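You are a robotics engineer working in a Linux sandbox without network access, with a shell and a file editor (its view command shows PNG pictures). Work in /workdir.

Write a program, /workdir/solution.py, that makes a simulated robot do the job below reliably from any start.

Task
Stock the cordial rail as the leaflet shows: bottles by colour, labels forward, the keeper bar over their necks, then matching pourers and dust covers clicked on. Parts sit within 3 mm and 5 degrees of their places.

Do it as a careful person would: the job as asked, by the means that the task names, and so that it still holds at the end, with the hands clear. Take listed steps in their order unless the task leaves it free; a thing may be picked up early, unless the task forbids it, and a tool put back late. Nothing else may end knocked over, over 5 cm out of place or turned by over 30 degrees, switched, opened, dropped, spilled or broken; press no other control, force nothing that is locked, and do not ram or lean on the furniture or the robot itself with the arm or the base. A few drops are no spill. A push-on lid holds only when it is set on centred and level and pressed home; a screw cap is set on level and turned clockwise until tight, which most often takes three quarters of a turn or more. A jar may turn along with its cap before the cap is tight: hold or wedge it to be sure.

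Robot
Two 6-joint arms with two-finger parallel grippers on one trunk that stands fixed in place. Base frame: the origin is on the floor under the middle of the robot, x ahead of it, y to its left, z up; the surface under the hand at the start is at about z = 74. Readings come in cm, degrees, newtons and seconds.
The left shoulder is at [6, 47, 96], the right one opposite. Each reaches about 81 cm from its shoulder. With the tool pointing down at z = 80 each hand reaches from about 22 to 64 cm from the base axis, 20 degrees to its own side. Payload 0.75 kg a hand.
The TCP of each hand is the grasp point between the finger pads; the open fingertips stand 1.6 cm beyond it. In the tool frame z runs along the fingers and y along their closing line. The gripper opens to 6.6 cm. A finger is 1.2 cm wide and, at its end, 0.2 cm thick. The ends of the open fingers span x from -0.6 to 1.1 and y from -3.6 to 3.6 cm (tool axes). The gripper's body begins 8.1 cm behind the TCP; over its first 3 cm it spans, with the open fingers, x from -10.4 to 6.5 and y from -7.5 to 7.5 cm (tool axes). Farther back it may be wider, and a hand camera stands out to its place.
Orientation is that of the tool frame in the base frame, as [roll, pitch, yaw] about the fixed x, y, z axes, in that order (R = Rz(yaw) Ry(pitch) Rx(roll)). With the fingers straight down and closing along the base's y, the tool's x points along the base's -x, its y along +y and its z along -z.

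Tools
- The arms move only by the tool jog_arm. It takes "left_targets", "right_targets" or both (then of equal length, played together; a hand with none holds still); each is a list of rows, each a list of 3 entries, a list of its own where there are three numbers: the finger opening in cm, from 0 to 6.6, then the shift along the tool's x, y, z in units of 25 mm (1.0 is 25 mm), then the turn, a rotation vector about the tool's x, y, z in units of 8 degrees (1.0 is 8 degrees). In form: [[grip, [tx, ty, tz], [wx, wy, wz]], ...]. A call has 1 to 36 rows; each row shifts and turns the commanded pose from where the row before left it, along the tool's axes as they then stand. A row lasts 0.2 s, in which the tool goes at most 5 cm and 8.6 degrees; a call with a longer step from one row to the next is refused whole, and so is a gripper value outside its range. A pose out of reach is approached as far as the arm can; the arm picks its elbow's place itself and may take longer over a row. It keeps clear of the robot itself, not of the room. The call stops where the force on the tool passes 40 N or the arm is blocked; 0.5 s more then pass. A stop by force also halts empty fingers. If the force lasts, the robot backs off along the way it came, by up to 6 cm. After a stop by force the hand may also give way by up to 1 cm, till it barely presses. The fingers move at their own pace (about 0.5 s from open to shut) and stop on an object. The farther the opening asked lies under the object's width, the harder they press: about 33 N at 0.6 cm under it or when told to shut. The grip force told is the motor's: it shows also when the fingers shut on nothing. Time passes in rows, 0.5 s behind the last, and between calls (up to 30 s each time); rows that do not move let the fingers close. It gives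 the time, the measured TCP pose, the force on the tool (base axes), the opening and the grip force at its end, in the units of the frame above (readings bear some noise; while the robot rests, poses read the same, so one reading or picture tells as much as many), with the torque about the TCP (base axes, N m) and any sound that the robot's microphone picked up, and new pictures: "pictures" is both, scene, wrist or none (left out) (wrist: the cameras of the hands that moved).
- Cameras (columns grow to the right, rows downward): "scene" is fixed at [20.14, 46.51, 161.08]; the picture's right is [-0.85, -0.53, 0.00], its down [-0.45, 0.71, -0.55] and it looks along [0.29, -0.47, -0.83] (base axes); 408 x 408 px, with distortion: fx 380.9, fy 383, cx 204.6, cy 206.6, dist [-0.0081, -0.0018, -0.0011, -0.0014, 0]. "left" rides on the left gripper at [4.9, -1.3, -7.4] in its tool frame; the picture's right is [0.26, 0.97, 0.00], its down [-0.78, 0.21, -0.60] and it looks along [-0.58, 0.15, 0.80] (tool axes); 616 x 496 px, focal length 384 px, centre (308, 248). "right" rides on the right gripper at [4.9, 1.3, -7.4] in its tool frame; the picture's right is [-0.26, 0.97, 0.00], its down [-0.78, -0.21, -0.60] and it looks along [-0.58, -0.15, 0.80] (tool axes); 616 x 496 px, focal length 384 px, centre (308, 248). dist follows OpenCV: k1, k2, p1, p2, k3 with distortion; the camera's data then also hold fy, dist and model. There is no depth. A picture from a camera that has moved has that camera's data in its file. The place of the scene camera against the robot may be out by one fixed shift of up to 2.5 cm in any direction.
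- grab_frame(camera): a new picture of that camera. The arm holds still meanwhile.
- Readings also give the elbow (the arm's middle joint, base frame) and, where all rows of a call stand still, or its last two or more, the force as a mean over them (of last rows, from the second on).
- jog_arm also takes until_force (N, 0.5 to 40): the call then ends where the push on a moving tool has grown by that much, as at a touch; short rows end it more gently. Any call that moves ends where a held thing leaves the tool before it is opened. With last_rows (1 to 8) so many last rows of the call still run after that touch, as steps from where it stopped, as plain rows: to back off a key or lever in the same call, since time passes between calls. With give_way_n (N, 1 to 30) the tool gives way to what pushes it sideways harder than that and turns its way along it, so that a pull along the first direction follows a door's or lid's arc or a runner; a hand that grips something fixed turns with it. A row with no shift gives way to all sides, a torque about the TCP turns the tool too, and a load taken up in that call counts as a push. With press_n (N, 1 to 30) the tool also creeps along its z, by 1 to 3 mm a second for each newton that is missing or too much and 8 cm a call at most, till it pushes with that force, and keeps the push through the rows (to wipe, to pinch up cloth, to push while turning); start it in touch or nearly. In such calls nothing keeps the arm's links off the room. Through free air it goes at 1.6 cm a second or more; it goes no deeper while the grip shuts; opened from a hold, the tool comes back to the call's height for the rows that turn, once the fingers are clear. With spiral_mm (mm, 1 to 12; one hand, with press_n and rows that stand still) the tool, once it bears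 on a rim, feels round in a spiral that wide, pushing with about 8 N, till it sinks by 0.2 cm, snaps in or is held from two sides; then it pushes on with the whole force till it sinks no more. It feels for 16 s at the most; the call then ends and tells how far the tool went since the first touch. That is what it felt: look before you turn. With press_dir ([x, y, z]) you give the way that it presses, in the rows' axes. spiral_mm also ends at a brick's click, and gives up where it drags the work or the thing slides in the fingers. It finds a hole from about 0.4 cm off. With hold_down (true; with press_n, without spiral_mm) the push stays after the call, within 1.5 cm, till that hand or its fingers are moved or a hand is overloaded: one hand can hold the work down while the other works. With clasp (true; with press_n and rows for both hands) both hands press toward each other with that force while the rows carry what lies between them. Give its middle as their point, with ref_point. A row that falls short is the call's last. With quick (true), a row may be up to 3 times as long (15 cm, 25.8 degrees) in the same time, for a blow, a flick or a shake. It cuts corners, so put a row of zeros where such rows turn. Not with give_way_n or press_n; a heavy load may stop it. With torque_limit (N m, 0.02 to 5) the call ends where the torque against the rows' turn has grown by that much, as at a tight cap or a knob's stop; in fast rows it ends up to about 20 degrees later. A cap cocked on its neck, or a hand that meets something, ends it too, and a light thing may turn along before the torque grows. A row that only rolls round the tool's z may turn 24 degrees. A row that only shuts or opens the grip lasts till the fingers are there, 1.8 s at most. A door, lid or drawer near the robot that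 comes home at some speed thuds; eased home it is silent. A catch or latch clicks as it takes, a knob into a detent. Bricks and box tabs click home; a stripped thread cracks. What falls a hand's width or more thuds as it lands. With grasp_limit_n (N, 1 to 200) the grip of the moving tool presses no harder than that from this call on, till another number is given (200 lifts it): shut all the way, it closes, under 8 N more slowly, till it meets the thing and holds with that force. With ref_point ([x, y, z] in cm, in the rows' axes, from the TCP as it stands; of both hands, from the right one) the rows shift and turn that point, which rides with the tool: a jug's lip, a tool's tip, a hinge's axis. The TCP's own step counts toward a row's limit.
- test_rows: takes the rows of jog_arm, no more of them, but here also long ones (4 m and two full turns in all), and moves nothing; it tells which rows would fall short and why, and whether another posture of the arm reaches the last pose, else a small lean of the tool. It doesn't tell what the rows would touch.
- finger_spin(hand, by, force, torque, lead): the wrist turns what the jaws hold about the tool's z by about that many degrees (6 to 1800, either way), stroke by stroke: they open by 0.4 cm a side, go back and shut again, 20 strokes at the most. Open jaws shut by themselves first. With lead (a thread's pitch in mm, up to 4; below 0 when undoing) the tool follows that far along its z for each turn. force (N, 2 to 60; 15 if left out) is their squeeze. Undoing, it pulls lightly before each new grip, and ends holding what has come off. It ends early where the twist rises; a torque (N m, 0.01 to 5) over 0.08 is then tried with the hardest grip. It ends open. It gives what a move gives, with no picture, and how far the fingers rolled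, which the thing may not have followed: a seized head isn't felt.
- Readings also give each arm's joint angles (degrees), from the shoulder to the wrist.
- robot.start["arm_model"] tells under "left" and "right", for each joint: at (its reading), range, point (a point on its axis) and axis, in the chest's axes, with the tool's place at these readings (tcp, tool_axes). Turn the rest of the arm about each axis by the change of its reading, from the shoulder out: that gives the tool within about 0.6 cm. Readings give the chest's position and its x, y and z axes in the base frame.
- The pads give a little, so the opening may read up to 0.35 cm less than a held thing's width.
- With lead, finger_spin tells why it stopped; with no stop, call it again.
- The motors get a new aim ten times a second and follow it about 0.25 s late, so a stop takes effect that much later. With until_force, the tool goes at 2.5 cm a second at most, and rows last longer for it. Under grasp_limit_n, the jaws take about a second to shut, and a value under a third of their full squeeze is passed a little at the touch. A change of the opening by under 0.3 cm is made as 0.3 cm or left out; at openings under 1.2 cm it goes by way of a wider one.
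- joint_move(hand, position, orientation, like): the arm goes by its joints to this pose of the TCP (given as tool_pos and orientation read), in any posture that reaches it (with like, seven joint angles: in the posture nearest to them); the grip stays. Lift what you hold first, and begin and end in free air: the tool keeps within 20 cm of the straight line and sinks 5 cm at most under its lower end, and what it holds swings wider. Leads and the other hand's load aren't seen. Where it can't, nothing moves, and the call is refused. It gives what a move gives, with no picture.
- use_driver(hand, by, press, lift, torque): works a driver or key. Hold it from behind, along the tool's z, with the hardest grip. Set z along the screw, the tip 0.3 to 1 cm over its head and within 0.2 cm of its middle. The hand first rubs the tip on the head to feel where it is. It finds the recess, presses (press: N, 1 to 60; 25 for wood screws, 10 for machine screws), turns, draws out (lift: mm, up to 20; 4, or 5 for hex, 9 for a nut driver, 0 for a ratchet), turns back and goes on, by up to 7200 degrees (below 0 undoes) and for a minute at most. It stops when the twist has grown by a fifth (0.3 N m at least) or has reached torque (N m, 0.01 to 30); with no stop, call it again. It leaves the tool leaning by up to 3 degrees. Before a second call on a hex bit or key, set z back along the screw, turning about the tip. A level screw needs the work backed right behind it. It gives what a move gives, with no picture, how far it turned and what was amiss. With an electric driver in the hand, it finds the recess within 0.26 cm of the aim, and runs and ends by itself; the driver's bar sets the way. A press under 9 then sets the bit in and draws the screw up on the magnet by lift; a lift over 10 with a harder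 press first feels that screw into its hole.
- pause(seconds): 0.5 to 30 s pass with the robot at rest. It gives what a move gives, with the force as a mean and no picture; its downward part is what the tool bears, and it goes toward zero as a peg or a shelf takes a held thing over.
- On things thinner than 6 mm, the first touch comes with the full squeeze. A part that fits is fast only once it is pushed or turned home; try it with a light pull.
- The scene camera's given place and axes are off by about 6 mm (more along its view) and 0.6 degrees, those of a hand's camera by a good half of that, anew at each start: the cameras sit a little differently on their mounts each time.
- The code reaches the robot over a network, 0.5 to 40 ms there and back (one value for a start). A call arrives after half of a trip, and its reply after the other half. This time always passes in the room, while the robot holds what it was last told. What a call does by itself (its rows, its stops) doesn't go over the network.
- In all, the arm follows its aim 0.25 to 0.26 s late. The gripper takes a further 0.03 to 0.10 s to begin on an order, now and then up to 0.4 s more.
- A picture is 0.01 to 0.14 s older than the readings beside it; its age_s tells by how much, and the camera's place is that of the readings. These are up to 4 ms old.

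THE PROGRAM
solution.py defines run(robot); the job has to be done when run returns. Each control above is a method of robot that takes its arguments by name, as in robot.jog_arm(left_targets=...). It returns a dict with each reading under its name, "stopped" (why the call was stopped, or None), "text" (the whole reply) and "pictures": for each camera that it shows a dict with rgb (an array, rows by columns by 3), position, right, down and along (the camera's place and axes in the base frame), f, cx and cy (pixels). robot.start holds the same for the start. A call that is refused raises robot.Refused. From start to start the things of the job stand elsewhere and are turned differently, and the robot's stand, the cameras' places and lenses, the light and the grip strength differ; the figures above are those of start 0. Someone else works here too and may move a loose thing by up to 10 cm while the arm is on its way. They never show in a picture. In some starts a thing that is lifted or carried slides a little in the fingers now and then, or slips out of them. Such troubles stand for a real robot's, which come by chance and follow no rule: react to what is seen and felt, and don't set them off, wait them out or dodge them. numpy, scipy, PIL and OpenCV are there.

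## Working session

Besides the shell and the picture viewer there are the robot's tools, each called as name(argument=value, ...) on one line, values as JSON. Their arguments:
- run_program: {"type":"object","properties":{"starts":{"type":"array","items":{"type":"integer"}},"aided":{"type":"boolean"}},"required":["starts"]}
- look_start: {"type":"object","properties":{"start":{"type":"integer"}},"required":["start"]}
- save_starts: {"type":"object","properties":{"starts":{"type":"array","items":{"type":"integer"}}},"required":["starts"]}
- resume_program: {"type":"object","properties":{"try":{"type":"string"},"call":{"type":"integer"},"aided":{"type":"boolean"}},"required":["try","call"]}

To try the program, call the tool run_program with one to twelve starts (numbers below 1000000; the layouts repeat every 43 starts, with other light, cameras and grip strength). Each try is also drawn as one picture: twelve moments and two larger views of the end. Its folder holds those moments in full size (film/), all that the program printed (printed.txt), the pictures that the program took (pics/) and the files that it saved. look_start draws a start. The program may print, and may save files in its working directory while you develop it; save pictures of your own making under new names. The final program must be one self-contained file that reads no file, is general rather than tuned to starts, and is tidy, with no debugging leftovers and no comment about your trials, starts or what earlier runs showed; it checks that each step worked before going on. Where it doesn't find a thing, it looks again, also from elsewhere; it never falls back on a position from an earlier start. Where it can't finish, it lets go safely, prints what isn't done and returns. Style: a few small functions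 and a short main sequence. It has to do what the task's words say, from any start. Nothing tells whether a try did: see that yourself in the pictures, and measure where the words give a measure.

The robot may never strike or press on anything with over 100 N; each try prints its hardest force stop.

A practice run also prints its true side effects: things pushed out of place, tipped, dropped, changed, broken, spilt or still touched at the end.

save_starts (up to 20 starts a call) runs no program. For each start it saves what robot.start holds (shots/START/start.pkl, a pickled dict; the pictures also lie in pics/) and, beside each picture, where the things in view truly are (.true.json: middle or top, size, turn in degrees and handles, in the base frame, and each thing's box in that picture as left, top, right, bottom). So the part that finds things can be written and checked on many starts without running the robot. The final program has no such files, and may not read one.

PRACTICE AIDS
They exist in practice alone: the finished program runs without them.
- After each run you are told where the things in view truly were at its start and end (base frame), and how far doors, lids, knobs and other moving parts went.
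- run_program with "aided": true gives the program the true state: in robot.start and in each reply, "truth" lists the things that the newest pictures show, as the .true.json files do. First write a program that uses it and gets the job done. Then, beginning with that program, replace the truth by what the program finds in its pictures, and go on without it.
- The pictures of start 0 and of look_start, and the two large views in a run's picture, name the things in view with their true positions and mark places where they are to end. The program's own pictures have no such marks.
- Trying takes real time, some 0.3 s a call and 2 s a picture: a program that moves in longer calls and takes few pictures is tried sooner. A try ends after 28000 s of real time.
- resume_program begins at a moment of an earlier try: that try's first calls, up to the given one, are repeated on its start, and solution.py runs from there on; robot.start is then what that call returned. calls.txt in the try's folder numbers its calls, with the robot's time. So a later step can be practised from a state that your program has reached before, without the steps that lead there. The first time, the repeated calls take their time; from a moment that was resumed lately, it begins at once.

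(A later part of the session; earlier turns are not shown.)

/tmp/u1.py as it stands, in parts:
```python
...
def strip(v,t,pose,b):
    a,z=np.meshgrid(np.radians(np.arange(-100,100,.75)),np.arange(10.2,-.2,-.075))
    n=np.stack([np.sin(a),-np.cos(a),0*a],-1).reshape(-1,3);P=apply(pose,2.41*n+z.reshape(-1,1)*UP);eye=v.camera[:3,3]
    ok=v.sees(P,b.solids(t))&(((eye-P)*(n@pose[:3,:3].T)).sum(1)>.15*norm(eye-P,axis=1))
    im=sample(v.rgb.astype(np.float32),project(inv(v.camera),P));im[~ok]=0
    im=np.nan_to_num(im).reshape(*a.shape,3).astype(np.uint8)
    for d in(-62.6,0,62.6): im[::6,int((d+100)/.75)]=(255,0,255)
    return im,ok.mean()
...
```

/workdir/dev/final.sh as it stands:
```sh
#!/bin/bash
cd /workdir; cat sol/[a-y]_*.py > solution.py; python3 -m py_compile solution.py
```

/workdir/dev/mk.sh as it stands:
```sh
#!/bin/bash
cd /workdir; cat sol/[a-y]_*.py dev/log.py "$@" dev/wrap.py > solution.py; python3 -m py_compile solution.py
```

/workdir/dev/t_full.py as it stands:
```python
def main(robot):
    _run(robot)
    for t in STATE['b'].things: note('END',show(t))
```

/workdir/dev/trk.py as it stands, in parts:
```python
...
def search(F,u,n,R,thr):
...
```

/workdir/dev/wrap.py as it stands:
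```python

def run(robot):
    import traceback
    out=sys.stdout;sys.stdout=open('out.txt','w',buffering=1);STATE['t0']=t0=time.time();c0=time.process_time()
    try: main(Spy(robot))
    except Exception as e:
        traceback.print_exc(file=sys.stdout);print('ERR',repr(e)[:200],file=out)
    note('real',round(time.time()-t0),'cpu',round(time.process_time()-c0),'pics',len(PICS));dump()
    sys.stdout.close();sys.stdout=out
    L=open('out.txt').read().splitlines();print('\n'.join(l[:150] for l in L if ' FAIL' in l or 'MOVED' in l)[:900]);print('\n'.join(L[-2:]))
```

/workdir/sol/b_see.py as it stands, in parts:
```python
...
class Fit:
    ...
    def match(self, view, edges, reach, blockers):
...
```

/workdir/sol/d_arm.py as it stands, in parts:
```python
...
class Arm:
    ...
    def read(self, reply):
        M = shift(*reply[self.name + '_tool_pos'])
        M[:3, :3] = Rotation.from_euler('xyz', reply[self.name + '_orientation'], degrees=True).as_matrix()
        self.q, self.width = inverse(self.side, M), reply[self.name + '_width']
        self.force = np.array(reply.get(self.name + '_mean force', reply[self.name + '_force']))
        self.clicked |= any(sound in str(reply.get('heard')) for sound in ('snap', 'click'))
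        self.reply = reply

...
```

```bash
cd /workdir && python3 - <<'EOF'
import glob,re,numpy as np,collections
for p in sorted(glob.glob('runs/04[0289]*/out.txt')+glob.glob('runs/050*/out.txt')):
    L=open(p).read().split('\n')
    for i,l in enumerate(L):
        m=re.search(r'LABEL (\w+) bottle extra (\d+) err (\S+)',l)
        if m and m.group(3)!='None' and 'check_seat' in L[i+1] and abs(float(m.group(3)))>=1.7:
            print(p[5:-8],l,'|',L[i-1][-90:].strip()[:100],'|',L[i+1][-75:])
EOF
ls runs/04[89]*/pics runs/050*/pics -d
```

```text
040_start26 [280] LABEL yellow bottle extra 0 err 1.7 | 280]   fit yellow bottle 129 0.79 turn [-0.07 -0.34 -0.  ] move [ 0.04 -0.01  0.02] pic 55 | 0 truth ([43.8, 14.4, 81.8], -43.0, 0) miss [ 0.  0. -0. -0.  0.  0.] t 654
040_start29 [183] LABEL green bottle extra 0 err -3.0 | [183]   fit green bottle 108 0.66 turn [ 0.52  0.33 -0.  ] move [0.03 0.13 0.25] pic 49 | [183] FAIL check_seat the green bottle does not sit right
040_start29 [403] LABEL yellow bottle extra 0 err -2.8 | [403]   fit yellow bottle 127 0.77 turn [-0.17 -0.19 -0.  ] move [0.   0.01 0.01] pic 77 | 0 truth ([36.0, 13.3, 81.8], 111.0, 0) miss [ 0.  0. -0. -0.  0.  0.] t 891
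040_start30 [222] LABEL yellow bottle extra 0 err 2.6 | 222]   fit yellow bottle 114 0.69 turn [ 0.65 -0.29  0.  ] move [-0.03  0.09  0.08] pic 49 | .0 truth ([49.5, 3.4, 81.8], -90.0, 0) miss [ 0.  0. -0.  0. -0.  0.] t 576
040_start31 [488] LABEL green bottle extra 3 err -4.0 | [481]   fit green bottle 75 0.51 turn [0.02 0.   0.  ] move [-0.09  0.19  0.06] pic 78 | [488] FAIL check_seat the green bottle does not sit right
040_start32 [152] LABEL green bottle extra 2 err 1.7 | d [-0.14  0.12 -0.04] F [ 5. -1.  3.] w 6.59 miss [ 0.2  -0.1  -0.06] [-0.14  0.12 -0.04] | [152] FAIL check_seat the green bottle does not sit right
040_start34 [287] LABEL yellow bottle extra 0 err 2.0 | [287]   fit yellow bottle 125 0.77 turn [ 0.71 -0.84  0.01] move [0.04 0.14 0.  ] pic 57 | [287] FAIL check_seat the yellow bottle does not sit right
040_start34 [432] LABEL red bottle extra 0 err 1.7 | [432]   fit red bottle 114 0.7 turn [ 0.13  0.26 -0.  ] move [-0.05  0.04  0.07] pic 73 | tilt 0.0 truth ([51.2, 5.9, 81.8], -55.0, 0) miss [0. 0. 0. 0. 0. 0.] t 931
040_start35 [159] LABEL blue bottle extra 1 err -3.0 | [157]   fit blue bottle 86 0.57 turn [-0.05 -0.6   0.  ] move [ 0.   -0.01  0.05] pic 39 | [159] FAIL check_seat the blue bottle does not sit right
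040_start35 [249] LABEL blue bottle extra 2 err -1.7 | [244]   fit blue bottle 85 0.57 turn [0.26 0.14 0.  ] move [-0.05  0.03  0.27] pic 51 | tilt 0.0 truth ([59.9, 13.5, 81.8], 33.0, 0) miss [0. 0. 0. 0. 0. 0.] t 647
040_start36 [389] LABEL red bottle extra 0 err 1.7 | [389]   fit red bottle 113 0.7 turn [ 0.05 -0.49  0.  ] move [-0.01  0.09  0.08] pic 68 | 0 truth ([53.5, 12.5, 81.8], -74.0, 0) miss [ 0.  0. -0.  0. -0.  0.] t 841
042_start43 [143] LABEL blue bottle extra 0 err -1.7 | [143]   fit blue bottle 87 0.56 turn [ 0.14  0.73 -0.  ] move [-0.13 -0.    0.24] pic 38 | tilt 0.0 truth ([54.8, 12.5, 81.8], 28.0, 0) miss [0. 0. 0. 0. 0. 0.] t 519
042_start52 [167] LABEL blue bottle extra 2 err -2.4 | [162]   fit blue bottle 59 0.4 turn [-0.73  0.43 -0.01] move [-0.23  0.13  0.21] pic 39 | 0.0 truth ([55.7, 9.4, 81.8], 37.0, 0) miss [ 0.  0. -0.  0. -0.  0.] t 565
049_start101 [321] LABEL yellow bottle extra 0 err 1.7 | 321]   fit yellow bottle 109 0.66 turn [-0.1   1.37  0.43] move [-0.2   0.16 -0.05] pic 60 | [321] FAIL check_seat the yellow bottle does not sit right
runs/048_start101/pics
runs/048_start108/pics
runs/048_start109/pics
runs/048_start22/pics
runs/048_start23/pics
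runs/048_start66/pics
runs/049_start114/pics
runs/050_start114/pics
```

```bash
cd /workdir && bash dev/mk.sh dev/trace.py dev/t_full.py && rm -rf runs/051_start1{16,17,18,19,20,21,22,24,25,26,27}/pics runs/049_start114/pics runs/044*/pics; cat > dev/verdict.py <<'EOF'
"""verdict.py run: end state of each logged try against the truth"""
import glob,re,sys,pickle,numpy as np
wrap=lambda a:(a+180)%360-180
for p in sorted(glob.glob(f'/workdir/runs/{sys.argv[1]}*/out.txt')):
    L=open(p).read().split('\n');T={}
    for l in L:
        m=re.search(r'END (.*?) (\[|None).* truth \(\[(.*)\], (\S+), (\d+)\)',l)
        if m: T[m.group(1)]=(np.array(eval(m.group(3))),float(m.group(4)),int(m.group(5)))
    said=next((l for l in L if l.startswith(('The rail is','Not in'))),'??')
    ry=T['rail'][1];yaws=[round(wrap(T[c+' bottle'][1]-ry)) for c in('green','red','yellow','blue')]
    bad=[n for n,(c,y,t) in T.items() for k,z in(('bottle',81.8),('bar',87),('pourer',90.3),('cover',92.1)) if n.endswith(k) and (abs(c[2]-z)>.11 or t>2)]
    fails=[l.split(': ',1)[1][:48] for l in L if re.match(r'(seat|explore|recover|free_hands): ',l)]
    print(p[14:-8],said[:40],yaws,bad,'|','; '.join(fails)[:330])
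EOF
```

```text
(no output)
```

run_program(starts=[128,129,130,131,132,133,134,135,136,137,138,139], aided=true)

```text
start 128: the program ran to its end; ended at 1584 s after 1046 calls; force stops 0; side effects: none; picture: runs/052_start128/film.png
truly, at the start (base frame, cm): cordial rail middle [46.3, -5.7, 81.1], turned -5.0 degrees; keeper bar middle [45.0, -15.3, 76.2], turned 2.0 degrees; apple cordial bottle middle [42.6, 40.5, 81.8], turned -107.0 degrees; cherry cordial bottle middle [48.7, 29.8, 81.8], turned -107.0 degrees; lemon cordial bottle middle [51.2, 37.8, 81.8], turned -107.0 degrees; blueberry cordial bottle middle [40.1, 32.5, 81.8], turned -107.0 degrees; green pourer middle [48.2, -21.7, 78.3], turned -88.0 degrees; green dust cover middle [36.4, -28.2, 76.9], turned -88.0 degrees; red pourer middle [25.6, -26.5, 75.3], turned 174.0 degrees; red dust cover middle [59.9, -27.4, 75.5], turned -11.0 degrees; yellow pourer middle [58.7, -20.4, 76.1], turned 23.0 degrees; yellow dust cover middle [42.4, -28.0, 76.9], turned -88.0 degrees; blue pourer middle [42.2, -21.8, 78.3], turned -88.0 degrees; blue dust cover middle [48.4, -27.9, 76.9], turned -88.0 degrees; pourer board middle [45.2, -21.8, 75.4], turned -88.0 degrees; bottle board middle [45.6, 35.1, 74.6], turned -107.0 degrees
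truly, at the end (base frame, cm): cordial rail middle [46.3, -5.7, 81.1], turned -5.0 degrees; keeper bar middle [46.4, -5.7, 87.0], turned -5.0 degrees; apple cordial bottle middle [37.2, -4.9, 81.8], turned -4.0 degrees; cherry cordial bottle middle [43.3, -5.4, 81.8], turned -4.0 degrees; lemon cordial bottle middle [49.5, -6.0, 81.8], turned -3.0 degrees; blueberry cordial bottle middle [55.7, -6.5, 81.8], turned -3.0 degrees; green pourer middle [37.2, -4.9, 90.3], turned -58.0 degrees; green dust cover middle [37.2, -4.9, 92.1], turned 86.0 degrees; red pourer middle [43.3, -5.4, 90.3], turned 86.0 degrees; red dust cover middle [43.3, -5.4, 92.1], turned 94.0 degrees; yellow pourer middle [49.5, -6.0, 90.3], turned -56.0 degrees; yellow dust cover middle [49.5, -6.0, 92.1], turned -159.0 degrees; blue pourer middle [55.7, -6.5, 90.3], turned -175.0 degrees; blue dust cover middle [55.7, -6.5, 92.1], turned 13.0 degrees; bottle board middle [45.6, 35.1, 74.6], turned -107.0 degrees; sugar tin middle [53.5, -51.0, 74.9], turned -90.0 degrees
[300] FAIL check_seat the red bottle does not sit right
[927] FAIL aim the yellow dust cover has slid in the fingers
[1046] END blue dust cover [55.63 -6.36 92.18] yaw -159.4 tilt 0.0 truth ([55.7, -6.5, 92.1], 13.0, 0)
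[1046] real 1784 cpu 162 pics 142

start 129: the program ran to its end; ended at 1798 s after 1161 calls; force stops 0; side effects: none; picture: runs/052_start129/film.png
truly, at the start (base frame, cm): cordial rail middle [46.6, 8.4, 81.1], turned 27.0 degrees; keeper bar middle [44.9, -12.8, 76.2], turned -5.0 degrees; apple cordial bottle middle [41.6, 39.7, 81.8], turned -82.0 degrees; cherry cordial bottle middle [51.7, 32.7, 81.8], turned -82.0 degrees; blueberry cordial bottle middle [42.8, 31.4, 81.8], turned -82.0 degrees; green pourer middle [47.3, -19.5, 78.3], turned -95.0 degrees; green dust cover middle [38.5, -23.8, 75.5], turned 140.0 degrees; red pourer middle [35.3, -18.4, 78.3], turned -95.0 degrees; red dust cover middle [65.9, -24.7, 74.7], turned 26.0 degrees; yellow pourer middle [53.2, -20.1, 78.3], turned -95.0 degrees; yellow dust cover middle [43.6, -25.0, 75.5], turned -2.0 degrees; blue pourer middle [41.3, -19.0, 78.3], turned -95.0 degrees; blue dust cover middle [46.7, -25.7, 76.9], turned -95.0 degrees; pourer board middle [44.3, -19.2, 75.4], turned -95.0 degrees
truly, at the end (base frame, cm): cordial rail middle [46.6, 8.4, 81.1], turned 27.0 degrees; keeper bar middle [46.6, 8.4, 87.0], turned 27.0 degrees; apple cordial bottle middle [38.3, 4.0, 81.8], turned 29.0 degrees; cherry cordial bottle middle [43.8, 7.0, 81.8], turned 26.0 degrees; blueberry cordial bottle middle [54.8, 12.5, 81.8], turned 28.0 degrees; green pourer middle [38.3, 4.0, 90.3], turned 161.0 degrees; green dust cover middle [38.3, 4.0, 92.1], turned -71.0 degrees; yellow dust cover middle [49.3, 9.7, 92.1], turned -73.0 degrees; blue pourer middle [54.8, 12.5, 90.3], turned -18.0 degrees; blue dust cover middle [54.8, 12.5, 92.1], turned -71.0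 degrees; bottle board middle [46.6, 36.2, 74.6], turned -82.0 degrees; sugar tin middle [53.5, -51.0, 74.9], turned -90.0 degrees; pourer board middle [44.3, -19.3, 75.4], turned -95.0 degrees

[1161] END blue dust cover [55.3  12.45 92.18] yaw 56.8 tilt 0.0 truth ([54.8, 12.5, 92.1], -71.0, 0)
[1161] real 1923 cpu 175 pics 152

start 130: the program ran to its end; ended at 1711 s after 1111 calls; force stops 0; side effects: none; picture: runs/052_start130/film.png
truly, at the start (base frame, cm): cordial rail middle [57.1, 12.5, 81.1], turned 108.0 degrees; keeper bar middle [49.8, -10.1, 76.2], turned 0.0 degrees; apple cordial bottle middle [47.3, 47.4, 81.8], turned -106.0 degrees; cherry cordial bottle middle [53.6, 36.8, 81.8], turned -106.0 degrees; lemon cordial bottle middle [56.0, 44.9, 81.8], turned -106.0 degrees; blueberry cordial bottle middle [45.0, 39.3, 81.8], turned -106.0 degrees; green pourer middle [54.3, -19.6, 76.1], turned 82.0 degrees; green dust cover middle [40.7, -22.8, 76.9], turned -90.0 degrees; red pourer middle [35.2, -17.5, 76.1], turned 157.0 degrees; red dust cover middle [61.1, -22.3, 75.5], turned 92.0 degrees; yellow pourer middle [63.6, -16.1, 76.1], turned 18.0 degrees; yellow dust cover middle [44.5, -20.7, 75.5], turned 26.0 degrees; blue pourer middle [46.7, -16.6, 78.3], turned -90.0 degrees; blue dust cover middle [52.7, -22.9, 76.9], turned -90.0 degrees; pourer board middle [49.7, -16.6, 75.4], turned -90.0 degrees; bottle board middle [50.5, 42.1, 74.6], turned -106.0 degrees
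truly, at the end (base frame, cm): cordial rail middle [57.1, 12.5, 81.1], turned 108.0 degrees; keeper bar middle [57.1, 12.5, 87.0], turned 108.0 degrees; apple cordial bottle middle [59.9, 3.6, 81.8], turned 111.0 degrees; cherry cordial bottle middle [58.0, 9.5, 81.8], turned 108.0 degrees; lemon cordial bottle middle [56.2, 15.5, 81.8], turned 109.0 degrees; blueberry cordial bottle middle [54.2, 21.3, 81.8], turned 108.0 degrees; green pourer middle [59.9, 3.6, 90.3], turned -124.0 degrees; green dust cover middle [59.9, 3.6, 92.1], turned -153.0 degrees; red pourer middle [58.0, 9.5, 90.3], turned -136.0 degrees; red dust cover middle [58.0, 9.5, 92.1], turned -121.0 degrees; yellow pourer middle [56.2, 15.5, 90.3], turned 108.0 degrees; yellow dust cover middle [56.2, 15.5, 92.1], turned -152.0 degrees; blue pourer middle [54.2, 21.3, 90.3], turned 174.0 degrees; blue dust cover middle [54.2, 21.3, 92.1], turned -86.0 degrees; bottle board middle [50.4, 42.1, 74.6], turned -106.0 degrees; sugar tin middle [58.5, -46.0, 74.9], turned -90.0 degrees

[1111] END blue dust cover [54.23 21.64 92.18] yaw 168.1 tilt 0.0 truth ([54.2, 21.3, 92.1], -86.0, 0)
[1111] real 1827 cpu 161 pics 148

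start 131: the program ran to its end; ended at 1749 s after 1126 calls; force stops 0; side effects: none; picture: runs/052_start131/film.png
truly, at the start (base frame, cm): cordial rail middle [51.9, 7.2, 81.1], turned 39.0 degrees; keeper bar middle [50.5, -15.5, 76.2], turned 0.0 degrees; apple cordial bottle middle [46.4, 38.4, 81.8], turned -111.0 degrees; cherry cordial bottle middle [51.8, 27.3, 81.8], turned -111.0 degrees; lemon cordial bottle middle [54.8, 35.2, 81.8], turned -111.0 degrees; blueberry cordial bottle middle [43.4, 30.5, 81.8], turned -111.0 degrees; green pourer middle [53.5, -22.0, 78.3], turned -90.0 degrees; green dust cover middle [35.0, -24.4, 75.2], turned -152.0 degrees; red pourer middle [41.5, -22.0, 78.3], turned -90.0 degrees; red dust cover middle [64.4, -29.5, 75.5], turned -21.0 degrees; yellow pourer middle [64.4, -21.6, 76.1], turned 19.0 degrees; yellow dust cover middle [47.5, -28.2, 76.9], turned -90.0 degrees; blue pourer middle [47.5, -22.0, 78.3], turned -90.0 degrees; blue dust cover middle [57.0, -26.7, 75.5], turned 77.0 degrees; pourer board middle [50.5, -22.0, 75.4], turned -90.0 degrees; bottle board middle [49.1, 32.8, 74.6], turned -111.0 degrees
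truly, at the end (base frame, cm): cordial rail middle [51.9, 7.2, 81.1], turned 39.0 degrees; keeper bar middle [51.8, 7.3, 87.0], turned 39.0 degrees; apple cordial bottle middle [44.6, 1.3, 81.8], turned 38.0 degrees; cherry cordial bottle middle [49.4, 5.1, 81.8], turned 36.0 degrees; lemon cordial bottle middle [54.1, 9.1, 81.8], turned 39.0 degrees; blueberry cordial bottle middle [59.1, 12.9, 81.8], turned 39.0 degrees; green pourer middle [44.6, 1.3, 90.3], turned 38.0 degrees; green dust cover middle [44.6, 1.3, 92.1], turned 49.0 degrees; red pourer middle [49.4, 5.1, 90.3], turned -178.0 degrees; red dust cover middle [49.4, 5.1, 92.1], turned 168.0 degrees; yellow pourer middle [54.1, 9.1, 90.3], turned -88.0 degrees; yellow dust cover middle [54.1, 9.1, 92.1], turned 39.0 degrees; blue pourer middle [59.1, 12.9, 90.3], turned -100.0 degrees; blue dust cover middle [59.1, 12.9, 92.1], turned -141.0 degrees; bottle board middle [49.1, 32.8, 74.6], turned -111.0 degrees; sugar tin middle [58.5, -51.0, 74.9], turned -90.0 degrees
[141] FAIL check_seat the blue bottle does not sit right
[470] MOVED green dust cover [35.0, -24.4, 75.2] [33.6, -23.5, 74.7] -152.0 170.0 93 [array([ 35.9 ,  41.99, 108.03]), array([ 46.3 , -15.71,  76.91])
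[1126] END blue dust cover [59.06 12.8  92.18] yaw 49.6 tilt 0.0 truth ([59.1, 12.9, 92.1], -141.0, 0)
[1126] real 1878 cpu 169 pics 158

start 132: the program ran to its end; ended at 1650 s after 1037 calls; force stops 0; side effects: none; picture: runs/052_start132/film.png
truly, at the start (base frame, cm): cordial rail middle [51.9, 4.8, 81.1], turned 92.0 degrees; keeper bar middle [43.6, -15.5, 76.2], turned 0.0 degrees; apple cordial bottle middle [42.8, 36.6, 81.8], turned -96.0 degrees; cherry cordial bottle middle [51.0, 27.3, 81.8], turned -96.0 degrees; lemon cordial bottle middle [51.8, 35.7, 81.8], turned -96.0 degrees; blueberry cordial bottle middle [42.0, 28.2, 81.8], turned -96.0 degrees; green pourer middle [46.6, -22.0, 78.3], turned -90.0 degrees; green dust cover middle [34.5, -28.1, 76.9], turned -90.0 degrees; red pourer middle [30.1, -24.0, 76.1], turned -126.0 degrees; red dust cover middle [56.9, -27.6, 75.5], turned 51.0 degrees; yellow pourer middle [52.6, -22.1, 78.3], turned -90.0 degrees; yellow dust cover middle [40.5, -28.2, 76.9], turned -90.0 degrees; blue pourer middle [40.6, -22.0, 78.3], turned -90.0 degrees; blue dust cover middle [49.4, -26.7, 75.5], turned 171.0 degrees; pourer board middle [43.6, -22.0, 75.4], turned -90.0 degrees; bottle board middle [46.9, 32.0, 74.6], turned -96.0 degrees
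truly, at the end (base frame, cm): cordial rail middle [51.9, 4.8, 81.1], turned 92.0 degrees; keeper bar middle [52.0, 4.9, 87.0], turned 92.0 degrees; apple cordial bottle middle [52.4, -4.5, 81.8], turned 93.0 degrees; cherry cordial bottle middle [52.0, 1.8, 81.8], turned 94.0 degrees; lemon cordial bottle middle [51.8, 8.0, 81.8], turned 93.0 degrees; blueberry cordial bottle middle [51.7, 14.2, 81.8], turned 92.0 degrees; green dust cover middle [52.4, -4.5, 92.1], turned -177.0 degrees; yellow pourer middle [51.8, 8.0, 90.3], turned -54.0 degrees; yellow dust cover middle [51.8, 8.0, 92.1], turned 6.0 degrees; blue pourer middle [51.7, 14.2, 90.3], turned 130.0 degrees; blue dust cover middle [51.7, 14.2, 92.1], turned -169.0 degrees; bottle board middle [46.9, 32.0, 74.6], turned -96.0 degrees; sugar tin middle [53.5, -51.0, 74.9], turned -90.0 degrees; pourer board middle [43.9, -22.0, 75.4], turned -90.0 degrees
[579] FAIL insert the red pourer did not go in
[1037] END blue dust cover [51.53 14.23 92.18] yaw 32.1 tilt 0.0 truth ([51.7, 14.2, 92.1], -169.0, 0)
[1037] real 1793 cpu 163 pics 143

start 133: the program ran to its end; ended at 1578 s after 1045 calls; force stops 0; side effects: none; picture: runs/052_start133/film.png
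truly, at the start (base frame, cm): cordial rail middle [49.4, 12.8, 81.1], turned -117.0 degrees; keeper bar middle [45.7, -8.4, 76.2], turned -1.0 degrees; apple cordial bottle middle [39.7, 44.2, 81.8], turned -79.0 degrees; cherry cordial bottle middle [50.2, 37.6, 81.8], turned -79.0 degrees; lemon cordial bottle middle [48.6, 45.9, 81.8], turned -79.0 degrees; blueberry cordial bottle middle [41.3, 35.9, 81.8], turned -79.0 degrees; green pourer middle [48.6, -14.9, 78.3], turned -91.0 degrees; green dust cover middle [35.8, -19.4, 75.5], turned -29.0 degrees; red pourer middle [32.4, -11.7, 76.1], turned 111.0 degrees; red dust cover middle [61.8, -20.0, 75.1], turned 43.0 degrees; yellow pourer middle [59.3, -15.8, 76.1], turned 149.0 degrees; yellow dust cover middle [40.8, -18.0, 75.5], turned 102.0 degrees; blue pourer middle [42.6, -14.9, 78.3], turned -91.0 degrees; blue dust cover middle [48.6, -21.1, 76.9], turned -91.0 degrees; pourer board middle [45.6, -14.9, 75.4], turned -91.0 degrees
truly, at the end (base frame, cm): keeper bar middle [49.4, 12.8, 87.0], turned 63.0 degrees; blueberry cordial bottle middle [45.1, 4.5, 81.8], turned -119.0 degrees; yellow dust cover middle [48.0, 10.1, 92.1], turned -141.0 degrees; blue pourer middle [45.1, 4.5, 90.3], turned -34.0 degrees; blue dust cover middle [45.1, 4.5, 92.1], turned 3.0 degrees; sugar tin middle [53.5, -46.0, 74.9], turned -90.0 degrees; pourer board middle [45.5, -14.8, 75.4], turned -91.0 degrees

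[1045] END blue dust cover [44.81  4.63 92.18] yaw 93.8 tilt 0.0 truth ([45.1, 4.5, 92.1], 3.0, 0)
[1045] real 1742 cpu 172 pics 143

start 134: the program ran to its end; ended at 1847 s after 1162 calls; force stops 0; side effects: none; picture: runs/052_start134/film.png
truly, at the start (base frame, cm): cordial rail middle [54.1, 7.4, 81.1], turned 80.0 degrees; keeper bar middle [45.7, -14.2, 76.2], turned -7.0 degrees; apple cordial bottle middle [40.9, 42.3, 81.8], turned -94.0 degrees; cherry cordial bottle middle [49.3, 33.3, 81.8], turned -94.0 degrees; lemon cordial bottle middle [49.9, 41.7, 81.8], turned -94.0 degrees; blueberry cordial bottle middle [40.3, 34.0, 81.8], turned -94.0 degrees; green pourer middle [47.8, -21.1, 78.3], turned -97.0 degrees; green dust cover middle [34.0, -23.8, 75.5], turned 154.0 degrees; red pourer middle [29.5, -17.6, 75.3], turned 119.0 degrees; red dust cover middle [55.3, -29.4, 75.5], turned -45.0 degrees; yellow pourer middle [53.8, -21.8, 78.3], turned -97.0 degrees; yellow dust cover middle [41.1, -26.5, 76.9], turned -97.0 degrees; blue pourer middle [41.9, -20.3, 78.3], turned -97.0 degrees; blue dust cover middle [47.1, -27.2, 76.9], turned -97.0 degrees; bottle board middle [45.1, 37.8, 74.6], turned -94.0 degrees; pourer board middle [44.9, -20.7, 75.4], turned -97.0 degrees
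truly, at the end (base frame, cm): cordial rail middle [54.1, 7.4, 81.1], turned 80.0 degrees; keeper bar middle [54.1, 7.3, 87.0], turned 80.0 degrees; cherry cordial bottle middle [53.6, 4.2, 81.8], turned 79.0 degrees; lemon cordial bottle middle [54.6, 10.4, 81.8], turned 79.0 degrees; blueberry cordial bottle middle [55.7, 16.5, 81.8], turned 80.0 degrees; green pourer middle [52.5, -1.8, 90.3], turned -149.0 degrees; green dust cover middle [52.5, -1.8, 92.1], turned -132.0 degrees; red pourer middle [53.6, 4.2, 90.3], turned -179.0 degrees; red dust cover middle [53.6, 4.2, 92.1], turned 174.0 degrees; yellow pourer middle [54.6, 10.4, 90.3], turned -117.0 degrees; yellow dust cover middle [54.6, 10.4, 92.1], turned 175.0 degrees; blue pourer middle [55.7, 16.5, 90.3], turned 65.0 degrees; blue dust cover middle [55.7, 16.5, 92.1], turned 125.0 degrees; bottle board middle [45.1, 37.8, 74.6], turned -94.0 degrees; sugar tin middle [53.5, -51.0, 74.9], turned -90.0 degrees; pourer board middle [44.8, -20.9, 75.4], turned -97.0 degrees
[175] FAIL carry something is in the way of the red bottle
[222] FAIL check_seat the red bottle does not sit right
[1162] END blue dust cover [55.96 16.63 92.18] yaw -28.1 tilt 0.0 truth ([55.7, 16.5, 92.1], 125.0, 0)
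[1162] real 1947 cpu 175 pics 152

start 135: the program ran to its end; ended at 1755 s after 1139 calls; force stops 0; side effects: none; picture: runs/052_start135/film.png
truly, at the start (base frame, cm): cordial rail middle [51.8, 17.6, 81.1], turned 171.0 degrees; keeper bar middle [47.3, -10.5, 76.2], turned 8.0 degrees; apple cordial bottle middle [46.6, 38.6, 81.8], turned -94.0 degrees; cherry cordial bottle middle [55.0, 29.6, 81.8], turned -94.0 degrees; lemon cordial bottle middle [55.6, 37.9, 81.8], turned -94.0 degrees; blueberry cordial bottle middle [46.0, 30.2, 81.8], turned -94.0 degrees; green pourer middle [51.1, -16.6, 78.3], turned -82.0 degrees; green dust cover middle [41.5, -21.6, 75.5], turned 43.0 degrees; red pourer middle [39.2, -18.2, 78.3], turned -82.0 degrees; red dust cover middle [57.9, -21.9, 76.9], turned -82.0 degrees; yellow pourer middle [68.2, -20.7, 75.3], turned -178.0 degrees; yellow dust cover middle [48.1, -22.9, 75.5], turned 136.0 degrees; blue pourer middle [45.2, -17.4, 78.3], turned -82.0 degrees; blue dust cover middle [52.7, -20.7, 75.5], turned 3.0 degrees; pourer board middle [48.1, -17.0, 75.4], turned -82.0 degrees; bottle board middle [50.8, 34.1, 74.6], turned -94.0 degrees
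truly, at the end (base frame, cm): cordial rail middle [51.8, 17.6, 81.1], turned 171.0 degrees; keeper bar middle [51.9, 17.5, 87.0], turned 171.0 degrees; apple cordial bottle middle [61.1, 16.1, 81.8], turned 170.0 degrees; cherry cordial bottle middle [55.0, 17.0, 81.8], turned 171.0 degrees; lemon cordial bottle middle [48.8, 18.0, 81.8], turned 170.0 degrees; blueberry cordial bottle middle [42.7, 19.1, 81.8], turned 171.0 degrees; green pourer middle [61.1, 16.1, 90.3], turned -156.0 degrees; green dust cover middle [61.1, 16.1, 92.1], turned -88.0 degrees; red pourer middle [55.0, 17.0, 90.3], turned 155.0 degrees; red dust cover middle [55.0, 17.0, 92.1], turned -120.0 degrees; yellow pourer middle [48.8, 18.0, 90.3], turned -102.0 degrees; yellow dust cover middle [48.8, 18.0, 92.1], turned -86.0 degrees; blue pourer middle [42.7, 19.1, 90.3], turned -23.0 degrees; blue dust cover middle [42.7, 19.1, 92.1], turned -7.0 degrees; bottle board middle [50.8, 34.1, 74.6], turned -94.0 degrees; sugar tin middle [58.5, -51.0, 74.9], turned -90.0 degrees
[780] FAIL pick the fingers missed the green dust cover
[1139] END blue dust cover [42.71 19.26 92.18] yaw -164.8 tilt 0.0 truth ([42.7, 19.1, 92.1], -7.0, 0)
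[1139] real 1889 cpu 174 pics 159

start 136: the program ran to its end; ended at 1805 s after 1201 calls; force stops 0; side effects: none; picture: runs/052_start136/film.png
truly, at the start (base frame, cm): cordial rail middle [45.9, 6.5, 81.1], turned -166.0 degrees; keeper bar middle [47.7, -7.8, 76.2], turned -6.0 degrees; apple cordial bottle middle [39.3, 44.4, 81.8], turned -85.0 degrees; cherry cordial bottle middle [49.0, 36.8, 81.8], turned -85.0 degrees; lemon cordial bottle middle [48.2, 45.2, 81.8], turned -85.0 degrees; blueberry cordial bottle middle [40.0, 36.0, 81.8], turned -85.0 degrees; green pourer middle [49.9, -14.6, 78.3], turned -96.0 degrees; green dust cover middle [39.2, -19.8, 75.5], turned 123.0 degrees; red pourer middle [34.9, -10.8, 76.1], turned 67.0 degrees; red dust cover middle [55.2, -21.4, 76.9], turned -96.0 degrees; yellow pourer middle [63.2, -18.9, 75.3], turned -38.0 degrees; yellow dust cover middle [45.8, -18.8, 75.5], turned 149.0 degrees; blue pourer middle [44.0, -14.0, 78.3], turned -96.0 degrees; blue dust cover middle [51.3, -21.0, 75.5], turned 174.0 degrees; pourer board middle [47.0, -14.3, 75.4], turned -96.0 degrees
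truly, at the end (base frame, cm): cordial rail middle [45.9, 6.5, 81.1], turned -166.0 degrees; keeper bar middle [45.9, 6.5, 87.0], turned 14.0 degrees; apple cordial bottle middle [54.9, 8.7, 81.8], turned -165.0 degrees; cherry cordial bottle middle [48.9, 7.2, 81.8], turned -165.0 degrees; lemon cordial bottle middle [42.8, 5.7, 81.8], turned -165.0 degrees; blueberry cordial bottle middle [36.8, 4.2, 81.8], turned -165.0 degrees; green pourer middle [54.9, 8.7, 90.3], turned -44.0 degrees; green dust cover middle [54.9, 8.7, 92.1], turned -2.0 degrees; red pourer middle [48.9, 7.2, 90.3], turned -101.0 degrees; red dust cover middle [48.9, 7.2, 92.1], turned -12.0 degrees; yellow pourer middle [42.8, 5.7, 90.3], turned -155.0 degrees; yellow dust cover middle [42.8, 5.7, 92.1], turned -74.0 degrees; blue pourer middle [36.8, 4.2, 90.3], turned 34.0 degrees; blue dust cover middle [36.8, 4.2, 92.1], turned -25.0 degrees; bottle board middle [44.1, 40.6, 74.6], turned -85.0 degrees; sugar tin middle [53.5, -46.0, 74.9], turned -90.0 degrees
[86] FAIL pick the left arm stopped: stopped in row 3 (left hand): the held thing left the tool; the commanded pose is now the measured one
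[314] FAIL check_seat the yellow bottle does not sit right
[385] FAIL check_seat the yellow bottle does not sit right
[454] FAIL check_seat the yellow bottle does not sit right
[1201] END blue dust cover [36.23  4.26 92.18] yaw 136.2 tilt 0.0 truth ([36.8, 4.2, 92.1], -25.0, 0)
[1201] real 1948 cpu 180 pics 161

start 137: the program ran to its end; ended at 1913 s after 1252 calls; force stops 0; side effects: none; picture: runs/052_start137/film.png
truly, at the start (base frame, cm): cordial rail middle [49.7, 11.5, 81.1], turned -47.0 degrees; keeper bar middle [47.4, -12.9, 76.2], turned -6.0 degrees; apple cordial bottle middle [41.3, 43.0, 81.8], turned -103.0 degrees; cherry cordial bottle middle [48.1, 32.8, 81.8], turned -103.0 degrees; lemon cordial bottle middle [50.0, 41.0, 81.8], turned -103.0 degrees; blueberry cordial bottle middle [39.4, 34.8, 81.8], turned -103.0 degrees; green pourer middle [49.7, -19.7, 78.3], turned -96.0 degrees; green dust cover middle [37.1, -24.6, 76.9], turned -96.0 degrees; red pourer middle [32.3, -21.8, 76.1], turned 48.0 degrees; red dust cover middle [57.9, -29.7, 75.4], turned -149.0 degrees; yellow pourer middle [61.5, -24.7, 76.1], turned 102.0 degrees; yellow dust cover middle [43.1, -25.3, 76.9], turned -96.0 degrees; blue pourer middle [45.0, -22.3, 76.1], turned 106.0 degrees; blue dust cover middle [49.1, -25.9, 76.9], turned -96.0 degrees; pourer board middle [46.7, -19.4, 75.4], turned -96.0 degrees; bottle board middle [44.7, 37.9, 74.6], turned -103.0 degrees
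truly, at the end (base frame, cm): cordial rail middle [49.7, 11.5, 81.1], turned -47.0 degrees; keeper bar middle [49.7, 11.4, 87.0], turned 133.0 degrees; apple cordial bottle middle [43.3, 18.2, 81.8], turned -46.0 degrees; cherry cordial bottle middle [47.5, 13.7, 81.8], turned -48.0 degrees; lemon cordial bottle middle [51.8, 9.1, 81.8], turned -46.0 degrees; blueberry cordial bottle middle [56.1, 4.6, 81.8], turned -48.0 degrees; green pourer middle [43.3, 18.2, 90.3], turned -24.0 degrees; green dust cover middle [43.3, 18.2, 92.1], turned -142.0 degrees; red dust cover middle [47.5, 13.7, 92.1], turned -126.0 degrees; yellow dust cover middle [51.8, 9.1, 92.1], turned -26.0 degrees; blue pourer middle [56.1, 4.6, 90.3], turned 41.0 degrees; bottle board middle [44.7, 37.9, 74.6], turned -103.0 degrees; sugar tin middle [53.5, -51.0, 74.9], turned -90.0 degrees; pourer board middle [46.5, -19.5, 75.4], turned -96.0 degrees
[353] FAIL check_seat the green bottle does not sit right
[436] FAIL check_seat the green bottle does not sit right
[1052] FAIL aim the yellow dust cover is no longer held
[1053] MOVED yellow dust cover [51.6, 9.0, 95.6] [49.2, 1.6, 74.7] 179.0 45.0 93 [array([ 35.74,  42.01, 107.88]), array([51.61, 10.08, 96.52])]
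[1093] FAIL hand_over the yellow dust cover is not where it was
[1252] END blue dust cover [56.08  5.58 92.18] yaw 62.9 tilt 0.0 truth ([56.1, 4.6, 92.1], -15.0, 0)
[1252] real 2029 cpu 197 pics 178

start 138: the program ran to its end; ended at 1607 s after 1052 calls; force stops 0; side effects: none; picture: runs/052_start138/film.png
truly, at the start (base frame, cm): cordial rail middle [48.0, 4.2, 81.1], turned 34.0 degrees; keeper bar middle [44.2, -15.7, 76.2], turned 6.0 degrees; apple cordial bottle middle [40.0, 40.3, 81.8], turned -86.0 degrees; cherry cordial bottle middle [49.5, 32.5, 81.8], turned -86.0 degrees; lemon cordial bottle middle [49.0, 40.9, 81.8], turned -86.0 degrees; blueberry cordial bottle middle [40.6, 31.9, 81.8], turned -86.0 degrees; green pourer middle [47.8, -21.9, 78.3], turned -84.0 degrees; green dust cover middle [29.5, -25.6, 75.2], turned -158.0 degrees; red pourer middle [35.9, -23.1, 78.3], turned -84.0 degrees; red dust cover middle [54.4, -27.5, 76.9], turned -84.0 degrees; yellow pourer middle [53.8, -21.3, 78.3], turned -84.0 degrees; yellow dust cover middle [43.0, -27.3, 75.5], turned 111.0 degrees; blue pourer middle [41.9, -22.5, 78.3], turned -84.0 degrees; blue dust cover middle [48.5, -28.1, 76.9], turned -84.0 degrees; pourer board middle [44.9, -22.2, 75.4], turned -84.0 degrees; bottle board middle [44.8, 36.4, 74.6], turned -86.0 degrees
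truly, at the end (base frame, cm): cordial rail middle [48.0, 4.2, 81.1], turned 34.0 degrees; keeper bar middle [48.0, 4.2, 87.0], turned 34.0 degrees; apple cordial bottle middle [40.3, -1.1, 81.8], turned 34.0 degrees; cherry cordial bottle middle [45.4, 2.4, 81.8], turned 34.0 degrees; lemon cordial bottle middle [50.6, 5.9, 81.8], turned 33.0 degrees; blueberry cordial bottle middle [55.7, 9.4, 81.8], turned 37.0 degrees; green pourer middle [40.3, -1.1, 90.3], turned 33.0 degrees; green dust cover middle [40.3, -1.1, 92.1], turned -160.0 degrees; red pourer middle [45.4, 2.4, 90.3], turned 32.0 degrees; red dust cover middle [45.4, 2.4, 92.1], turned 31.0 degrees; blue dust cover middle [55.7, 9.4, 92.1], turned -127.0 degrees; bottle board middle [44.8, 36.4, 74.6], turned -86.0 degrees; sugar tin middle [53.5, -51.0, 74.9], turned -90.0 degrees; pourer board middle [44.9, -22.3, 75.4], turned -84.0 degrees

[1052] END blue dust cover [55.7   9.87 92.18] yaw -58.8 tilt 0.0 truth ([55.7, 9.4, 92.1], -127.0, 0)
[1052] real 1750 cpu 160 pics 144

start 139: the program ran to its end; ended at 1611 s after 1055 calls; force stops 0; side effects: none; picture: runs/052_start139/film.png
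truly, at the start (base frame, cm): cordial rail middle [51.2, 8.8, 81.1], turned 116.0 degrees; keeper bar middle [50.4, -13.8, 76.2], turned 2.0 degrees; apple cordial bottle middle [45.4, 40.8, 81.8], turned -77.0 degrees; cherry cordial bottle middle [56.0, 34.6, 81.8], turned -77.0 degrees; lemon cordial bottle middle [54.2, 42.8, 81.8], turned -77.0 degrees; blueberry cordial bottle middle [47.3, 32.6, 81.8], turned -77.0 degrees; green pourer middle [53.7, -20.2, 78.3], turned -88.0 degrees; green dust cover middle [39.8, -26.4, 75.5], turned 100.0 degrees; red pourer middle [33.8, -14.4, 75.9], turned -117.0 degrees; red dust cover middle [57.6, -24.9, 75.5], turned 156.0 degrees; yellow pourer middle [63.3, -17.7, 76.1], turned 89.0 degrees; yellow dust cover middle [44.2, -25.5, 75.5], turned 81.0 degrees; blue pourer middle [47.7, -20.4, 78.3], turned -88.0 degrees; blue dust cover middle [53.3, -24.3, 75.5], turned 133.0 degrees; pourer board middle [50.7, -20.3, 75.4], turned -88.0 degrees
truly, at the end (base frame, cm): cordial rail middle [51.2, 8.8, 81.1], turned 116.0 degrees; keeper bar middle [51.2, 8.7, 87.0], turned 116.0 degrees; apple cordial bottle middle [55.2, 0.3, 81.8], turned 115.0 degrees; cherry cordial bottle middle [52.6, 6.0, 81.8], turned 116.0 degrees; lemon cordial bottle middle [49.9, 11.6, 81.8], turned 115.0 degrees; blueberry cordial bottle middle [47.1, 17.1, 81.8], turned 114.0 degrees; green pourer middle [55.2, 0.3, 90.3], turned -121.0 degrees; green dust cover middle [55.2, 0.3, 92.1], turned 177.0 degrees; red pourer middle [52.6, 6.0, 90.3], turned -140.0 degrees; red dust cover middle [52.6, 6.0, 92.1], turned -136.0 degrees; yellow pourer middle [49.9, 11.6, 90.3], turned 32.0 degrees; yellow dust cover middle [49.9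, 11.6, 92.1], turned -120.0 degrees; blue pourer middle [47.1, 17.1, 90.3], turned -158.0 degrees; blue dust cover middle [47.1, 17.1, 92.1], turned -116.0 degrees; bottle board middle [50.7, 37.7, 74.6], turned -77.0 degrees; sugar tin middle [58.5, -51.0, 74.9], turned -90.0 degrees
[375] FAIL check_seat the blue bottle does not sit right
[1055] END blue dust cover [47.12 17.28 92.18] yaw 39.3 tilt 0.0 truth ([47.1, 17.1, 92.1], -116.0, 0)
[1055] real 1748 cpu 168 pics 146
```

```bash
cd /workdir; python3 dev/verdict.py 052; echo; grep -B14 "FAIL carry" runs/052_start134/out.txt | cut -c1-200; echo; grep -B8 -A3 "FAIL aim" runs/052_start137/out.txt | cut -c1-220; echo; grep -B6 "FAIL aim" runs/052_start128/out.txt | cut -c1-220
```

```text
052_start128 The rail is stocked. [1, 1, 2, 2] [] | the red bottle does not sit right; the yellow dust cover has slid in the fingers
052_start129 The rail is stocked. [2, -1, -1, 1] [] | the green dust cover had to be set down for anot; the blue dust cover had to be set down for anoth; the blue dust cover had to be set down for anoth
052_start130 The rail is stocked. [3, 0, 1, 0] [] | the blue dust cover had to be set down for anoth
052_start131 The rail is stocked. [-1, -3, 0, 0] [] | the blue bottle does not sit right
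052_start132 The rail is stocked. [1, 2, 1, 0] [] | the red pourer did not go in
052_start133 The rail is stocked. [-2, -1, 1, -2] [] | the red dust cover had to be set down for anothe
052_start134 The rail is stocked. [-3, -1, -1, 0] [] | something is in the way of the red bottle; the red bottle does not sit right; the blue dust cover had to be set down for anoth
052_start135 The rail is stocked. [-1, 0, -1, 0] [] | the fingers missed the green dust cover; the red dust cover had to be set down for anothe
052_start136 The rail is stocked. [1, 1, 1, 1] [] | the left arm stopped: stopped in row 3 (left han; the yellow bottle does not sit right; the yellow bottle does not sit right; the yellow bottle does not sit right
052_start137 The rail is stocked. [1, -1, 1, -1] [] | the green bottle does not sit right; the green bottle does not sit right; the yellow dust cover is no longer held; no hand can take the yellow dust cover; the yellow dust cover is not where it was
052_start138 The rail is stocked. [0, 0, -1, 3] [] | the blue dust cover had to be set down for anoth
052_start139 The rail is stocked. [-1, 0, -1, -2] [] | the blue bottle does not sit right

[163]      left slide 1 moved [0.05 0.14 0.17] F [-2.  0. -7.] w 2.01 miss [ 0.01  0.41 -0.15] [ 0.05  0.14 -0.13] 
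[164]      left slide 1 moved [-0.03  0.01  0.21] F [ 0. -1. -8.] w 2.01 miss [ 0.01  0.41 -0.16] [ 0.02  0.15 -0.32] 
[165]      left slide 1 moved [-0.05  0.04  0.77] F [-0.  0. -7.] w 2.01 miss [0.08 0.26 0.12] [-0.03  0.18 -0.05] 
[166]      left slide 1 moved [0.1  0.   0.92] F [ 2. -1. -7.] w 2.01 miss [-0.11 -0.52  0.21] [0.07 0.19 0.06] 
[167]      left slide 1 moved [ 0.04 -0.06  1.55] F [-0. -1. -8.] w 2.01 miss [ 0.06 -0.2   0.49] [0.11 0.12 0.11] 
[168]      left slide 1 moved [-0.24 -0.03 10.87] F [-10.   5.  -8.] w 2.01 miss [-0.28  0.12  0.17] [-0.13  0.1  -0.02] 
[168] DONE pick red bottle [49.38 33.47 96.4 ] yaw -94.0 tilt 0.6 truth ([49.2, 33.4, 96.3], -95.0, 1) t 555
[168] SNAP pick
[171]      left line_up 2 moved [-0.48 -0.59 -1.1 ] F [ 16. -14.  -1.] w 2.01 miss [0.29 0.31 0.23] [-0.11 -0.25 -0.62] 
[172]      left slide 1 moved [-0.2   0.03 -0.18] F [ 15. -13.  -0.] w 2.01 miss [ 0.02  0.03 -0.62] [-0.31 -0.22  0.01] 
[173]      left slide 1 moved [-0.02  0.09 -0.71] F [ 16. -13.  -2.] w 2.01 miss [-0.11 -0.19 -0.25] [-0.33 -0.13  0.1 ] 
[174]      left slide 1 moved [ 0.09 -0.06 -0.61] F [ 13. -11.  -2.] w 2.01 miss [-0.22 -0.51 -0.27] [-0.24 -0.19  0.29] 
[175]      left slide 1 moved [ 0.15  0.22 -0.19] F [ 7. -5. -2.] w 2.01 miss [-0.29 -0.35 -0.34] [-0.09  0.03  0.9 ] 
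[175]      left sink 4 moved [ 0.02  0.28 -1.68] F [ 7. -5. -2.] w 2.01 miss [-0.29 -0.35 -0.34] [-0.09  0.03  0.9 ] 
[175] FAIL carry something is in the way of the red bottle

[1041] DONE pick yellow dust cover [ 43.07 -24.61  80.39] yaw -60.7 tilt 2.3 truth ([42.9, -25.3, 80.4], -92.0, 0) t 1732
[1041] SNAP pick
[1044]      right line_up 2 moved [ 0.01  0.19 -0.6 ] F [ 8. 10. -1.] w 1.28 miss [-0.03  0.63 -0.26] [-0.04  0.09 -0.05] seat [-0.03  0.63 -0.26] [-0.07  0.09  4.35]
[1044] DONE carry yellow dust cover [51.69 10.1  96.52] yaw -125.3 tilt 0.6 truth ([51.8, 9.2, 96.5], -157.0, 3) t 1742
[1048]   anchor 610 0.77 [ 0.14 -0.02 -0.26  0.42  0.04  0.26] cam [ 61.74  20.16 103.24]
[1048]   anchor 387 0.74 [-0.05 -0.25 -0.05  0.17 -0.16  0.21] cam [ 48.04  24.9  103.46]
[1048]   fit yellow dust cover 62 0.58 turn [-3.08  4.2   0.03] move [-0.17 -0.29  0.03] pic 153
[1052]      right line_up 4 moved [-0.03  0.05 -0.62] F [1. 2. 3.] w 0.9 miss [0.15 0.17 0.13] [-0.05 -0.01 -0.05] seat [0.15 0.17 0.13] [-0.06  0.    3.75]
[1052] FAIL aim the yellow dust cover is no longer held
seat: the yellow dust cover is no longer held
[1052] DONE recover yellow dust cover None truth ([51.6, 9.0, 95.8], 179.0, 14) t 1758
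[1052] SNAP recover

[922]      right line_up 2 moved [ 0.11 -0.1  -0.48] F [1. 0. 3.] w 1.38 miss [ 0.27  0.02 -0.09] [ 0.14 -0.14  0.09] seat [ 0.27  0.02 -0.09] [ 0.14 -0.13  4.49]
[922] DONE carry yellow dust cover [49.59 -5.99 96.66] yaw 160.8 tilt 0.3 truth ([49.7, -5.9, 96.6], -160.0, 3) t 1603
[923]      left grip 1 moved [-0.13  0.26  0.01] F [ 4. -0.  2.] w 6.6 miss [ 0.3  -0.1   0.56] [-0.13  0.26  0.01] 
[927]   anchor 251 0.8 [-0.02 -0.05  0.14  0.    0.   -0.01] cam [ 27.7    1.72 104.3 ]
[927]   anchor 453 0.74 [-0.01  0.12 -0.19  0.07  0.11 -0.01] cam [ 55.97   7.63 102.61]
[927]   fit yellow dust cover 55 0.66 turn [ 57.83 166.    -2.28] move [-0.24  0.12  3.64] pic 131
[927] FAIL aim the yellow dust cover has slid in the fingers
```

```bash
cd /workdir && bash dev/final.sh; cmp solution.py sol_bak9/solution_051.py && echo SAME; wc solution.py; python3 -c "import ast;ast.parse(open('solution.py').read())"; grep -n "open(\|pickle\|truth\|imwrite\|\.save" solution.py | head
```

```text
SAME
 1917 12502 95780 solution.py
```

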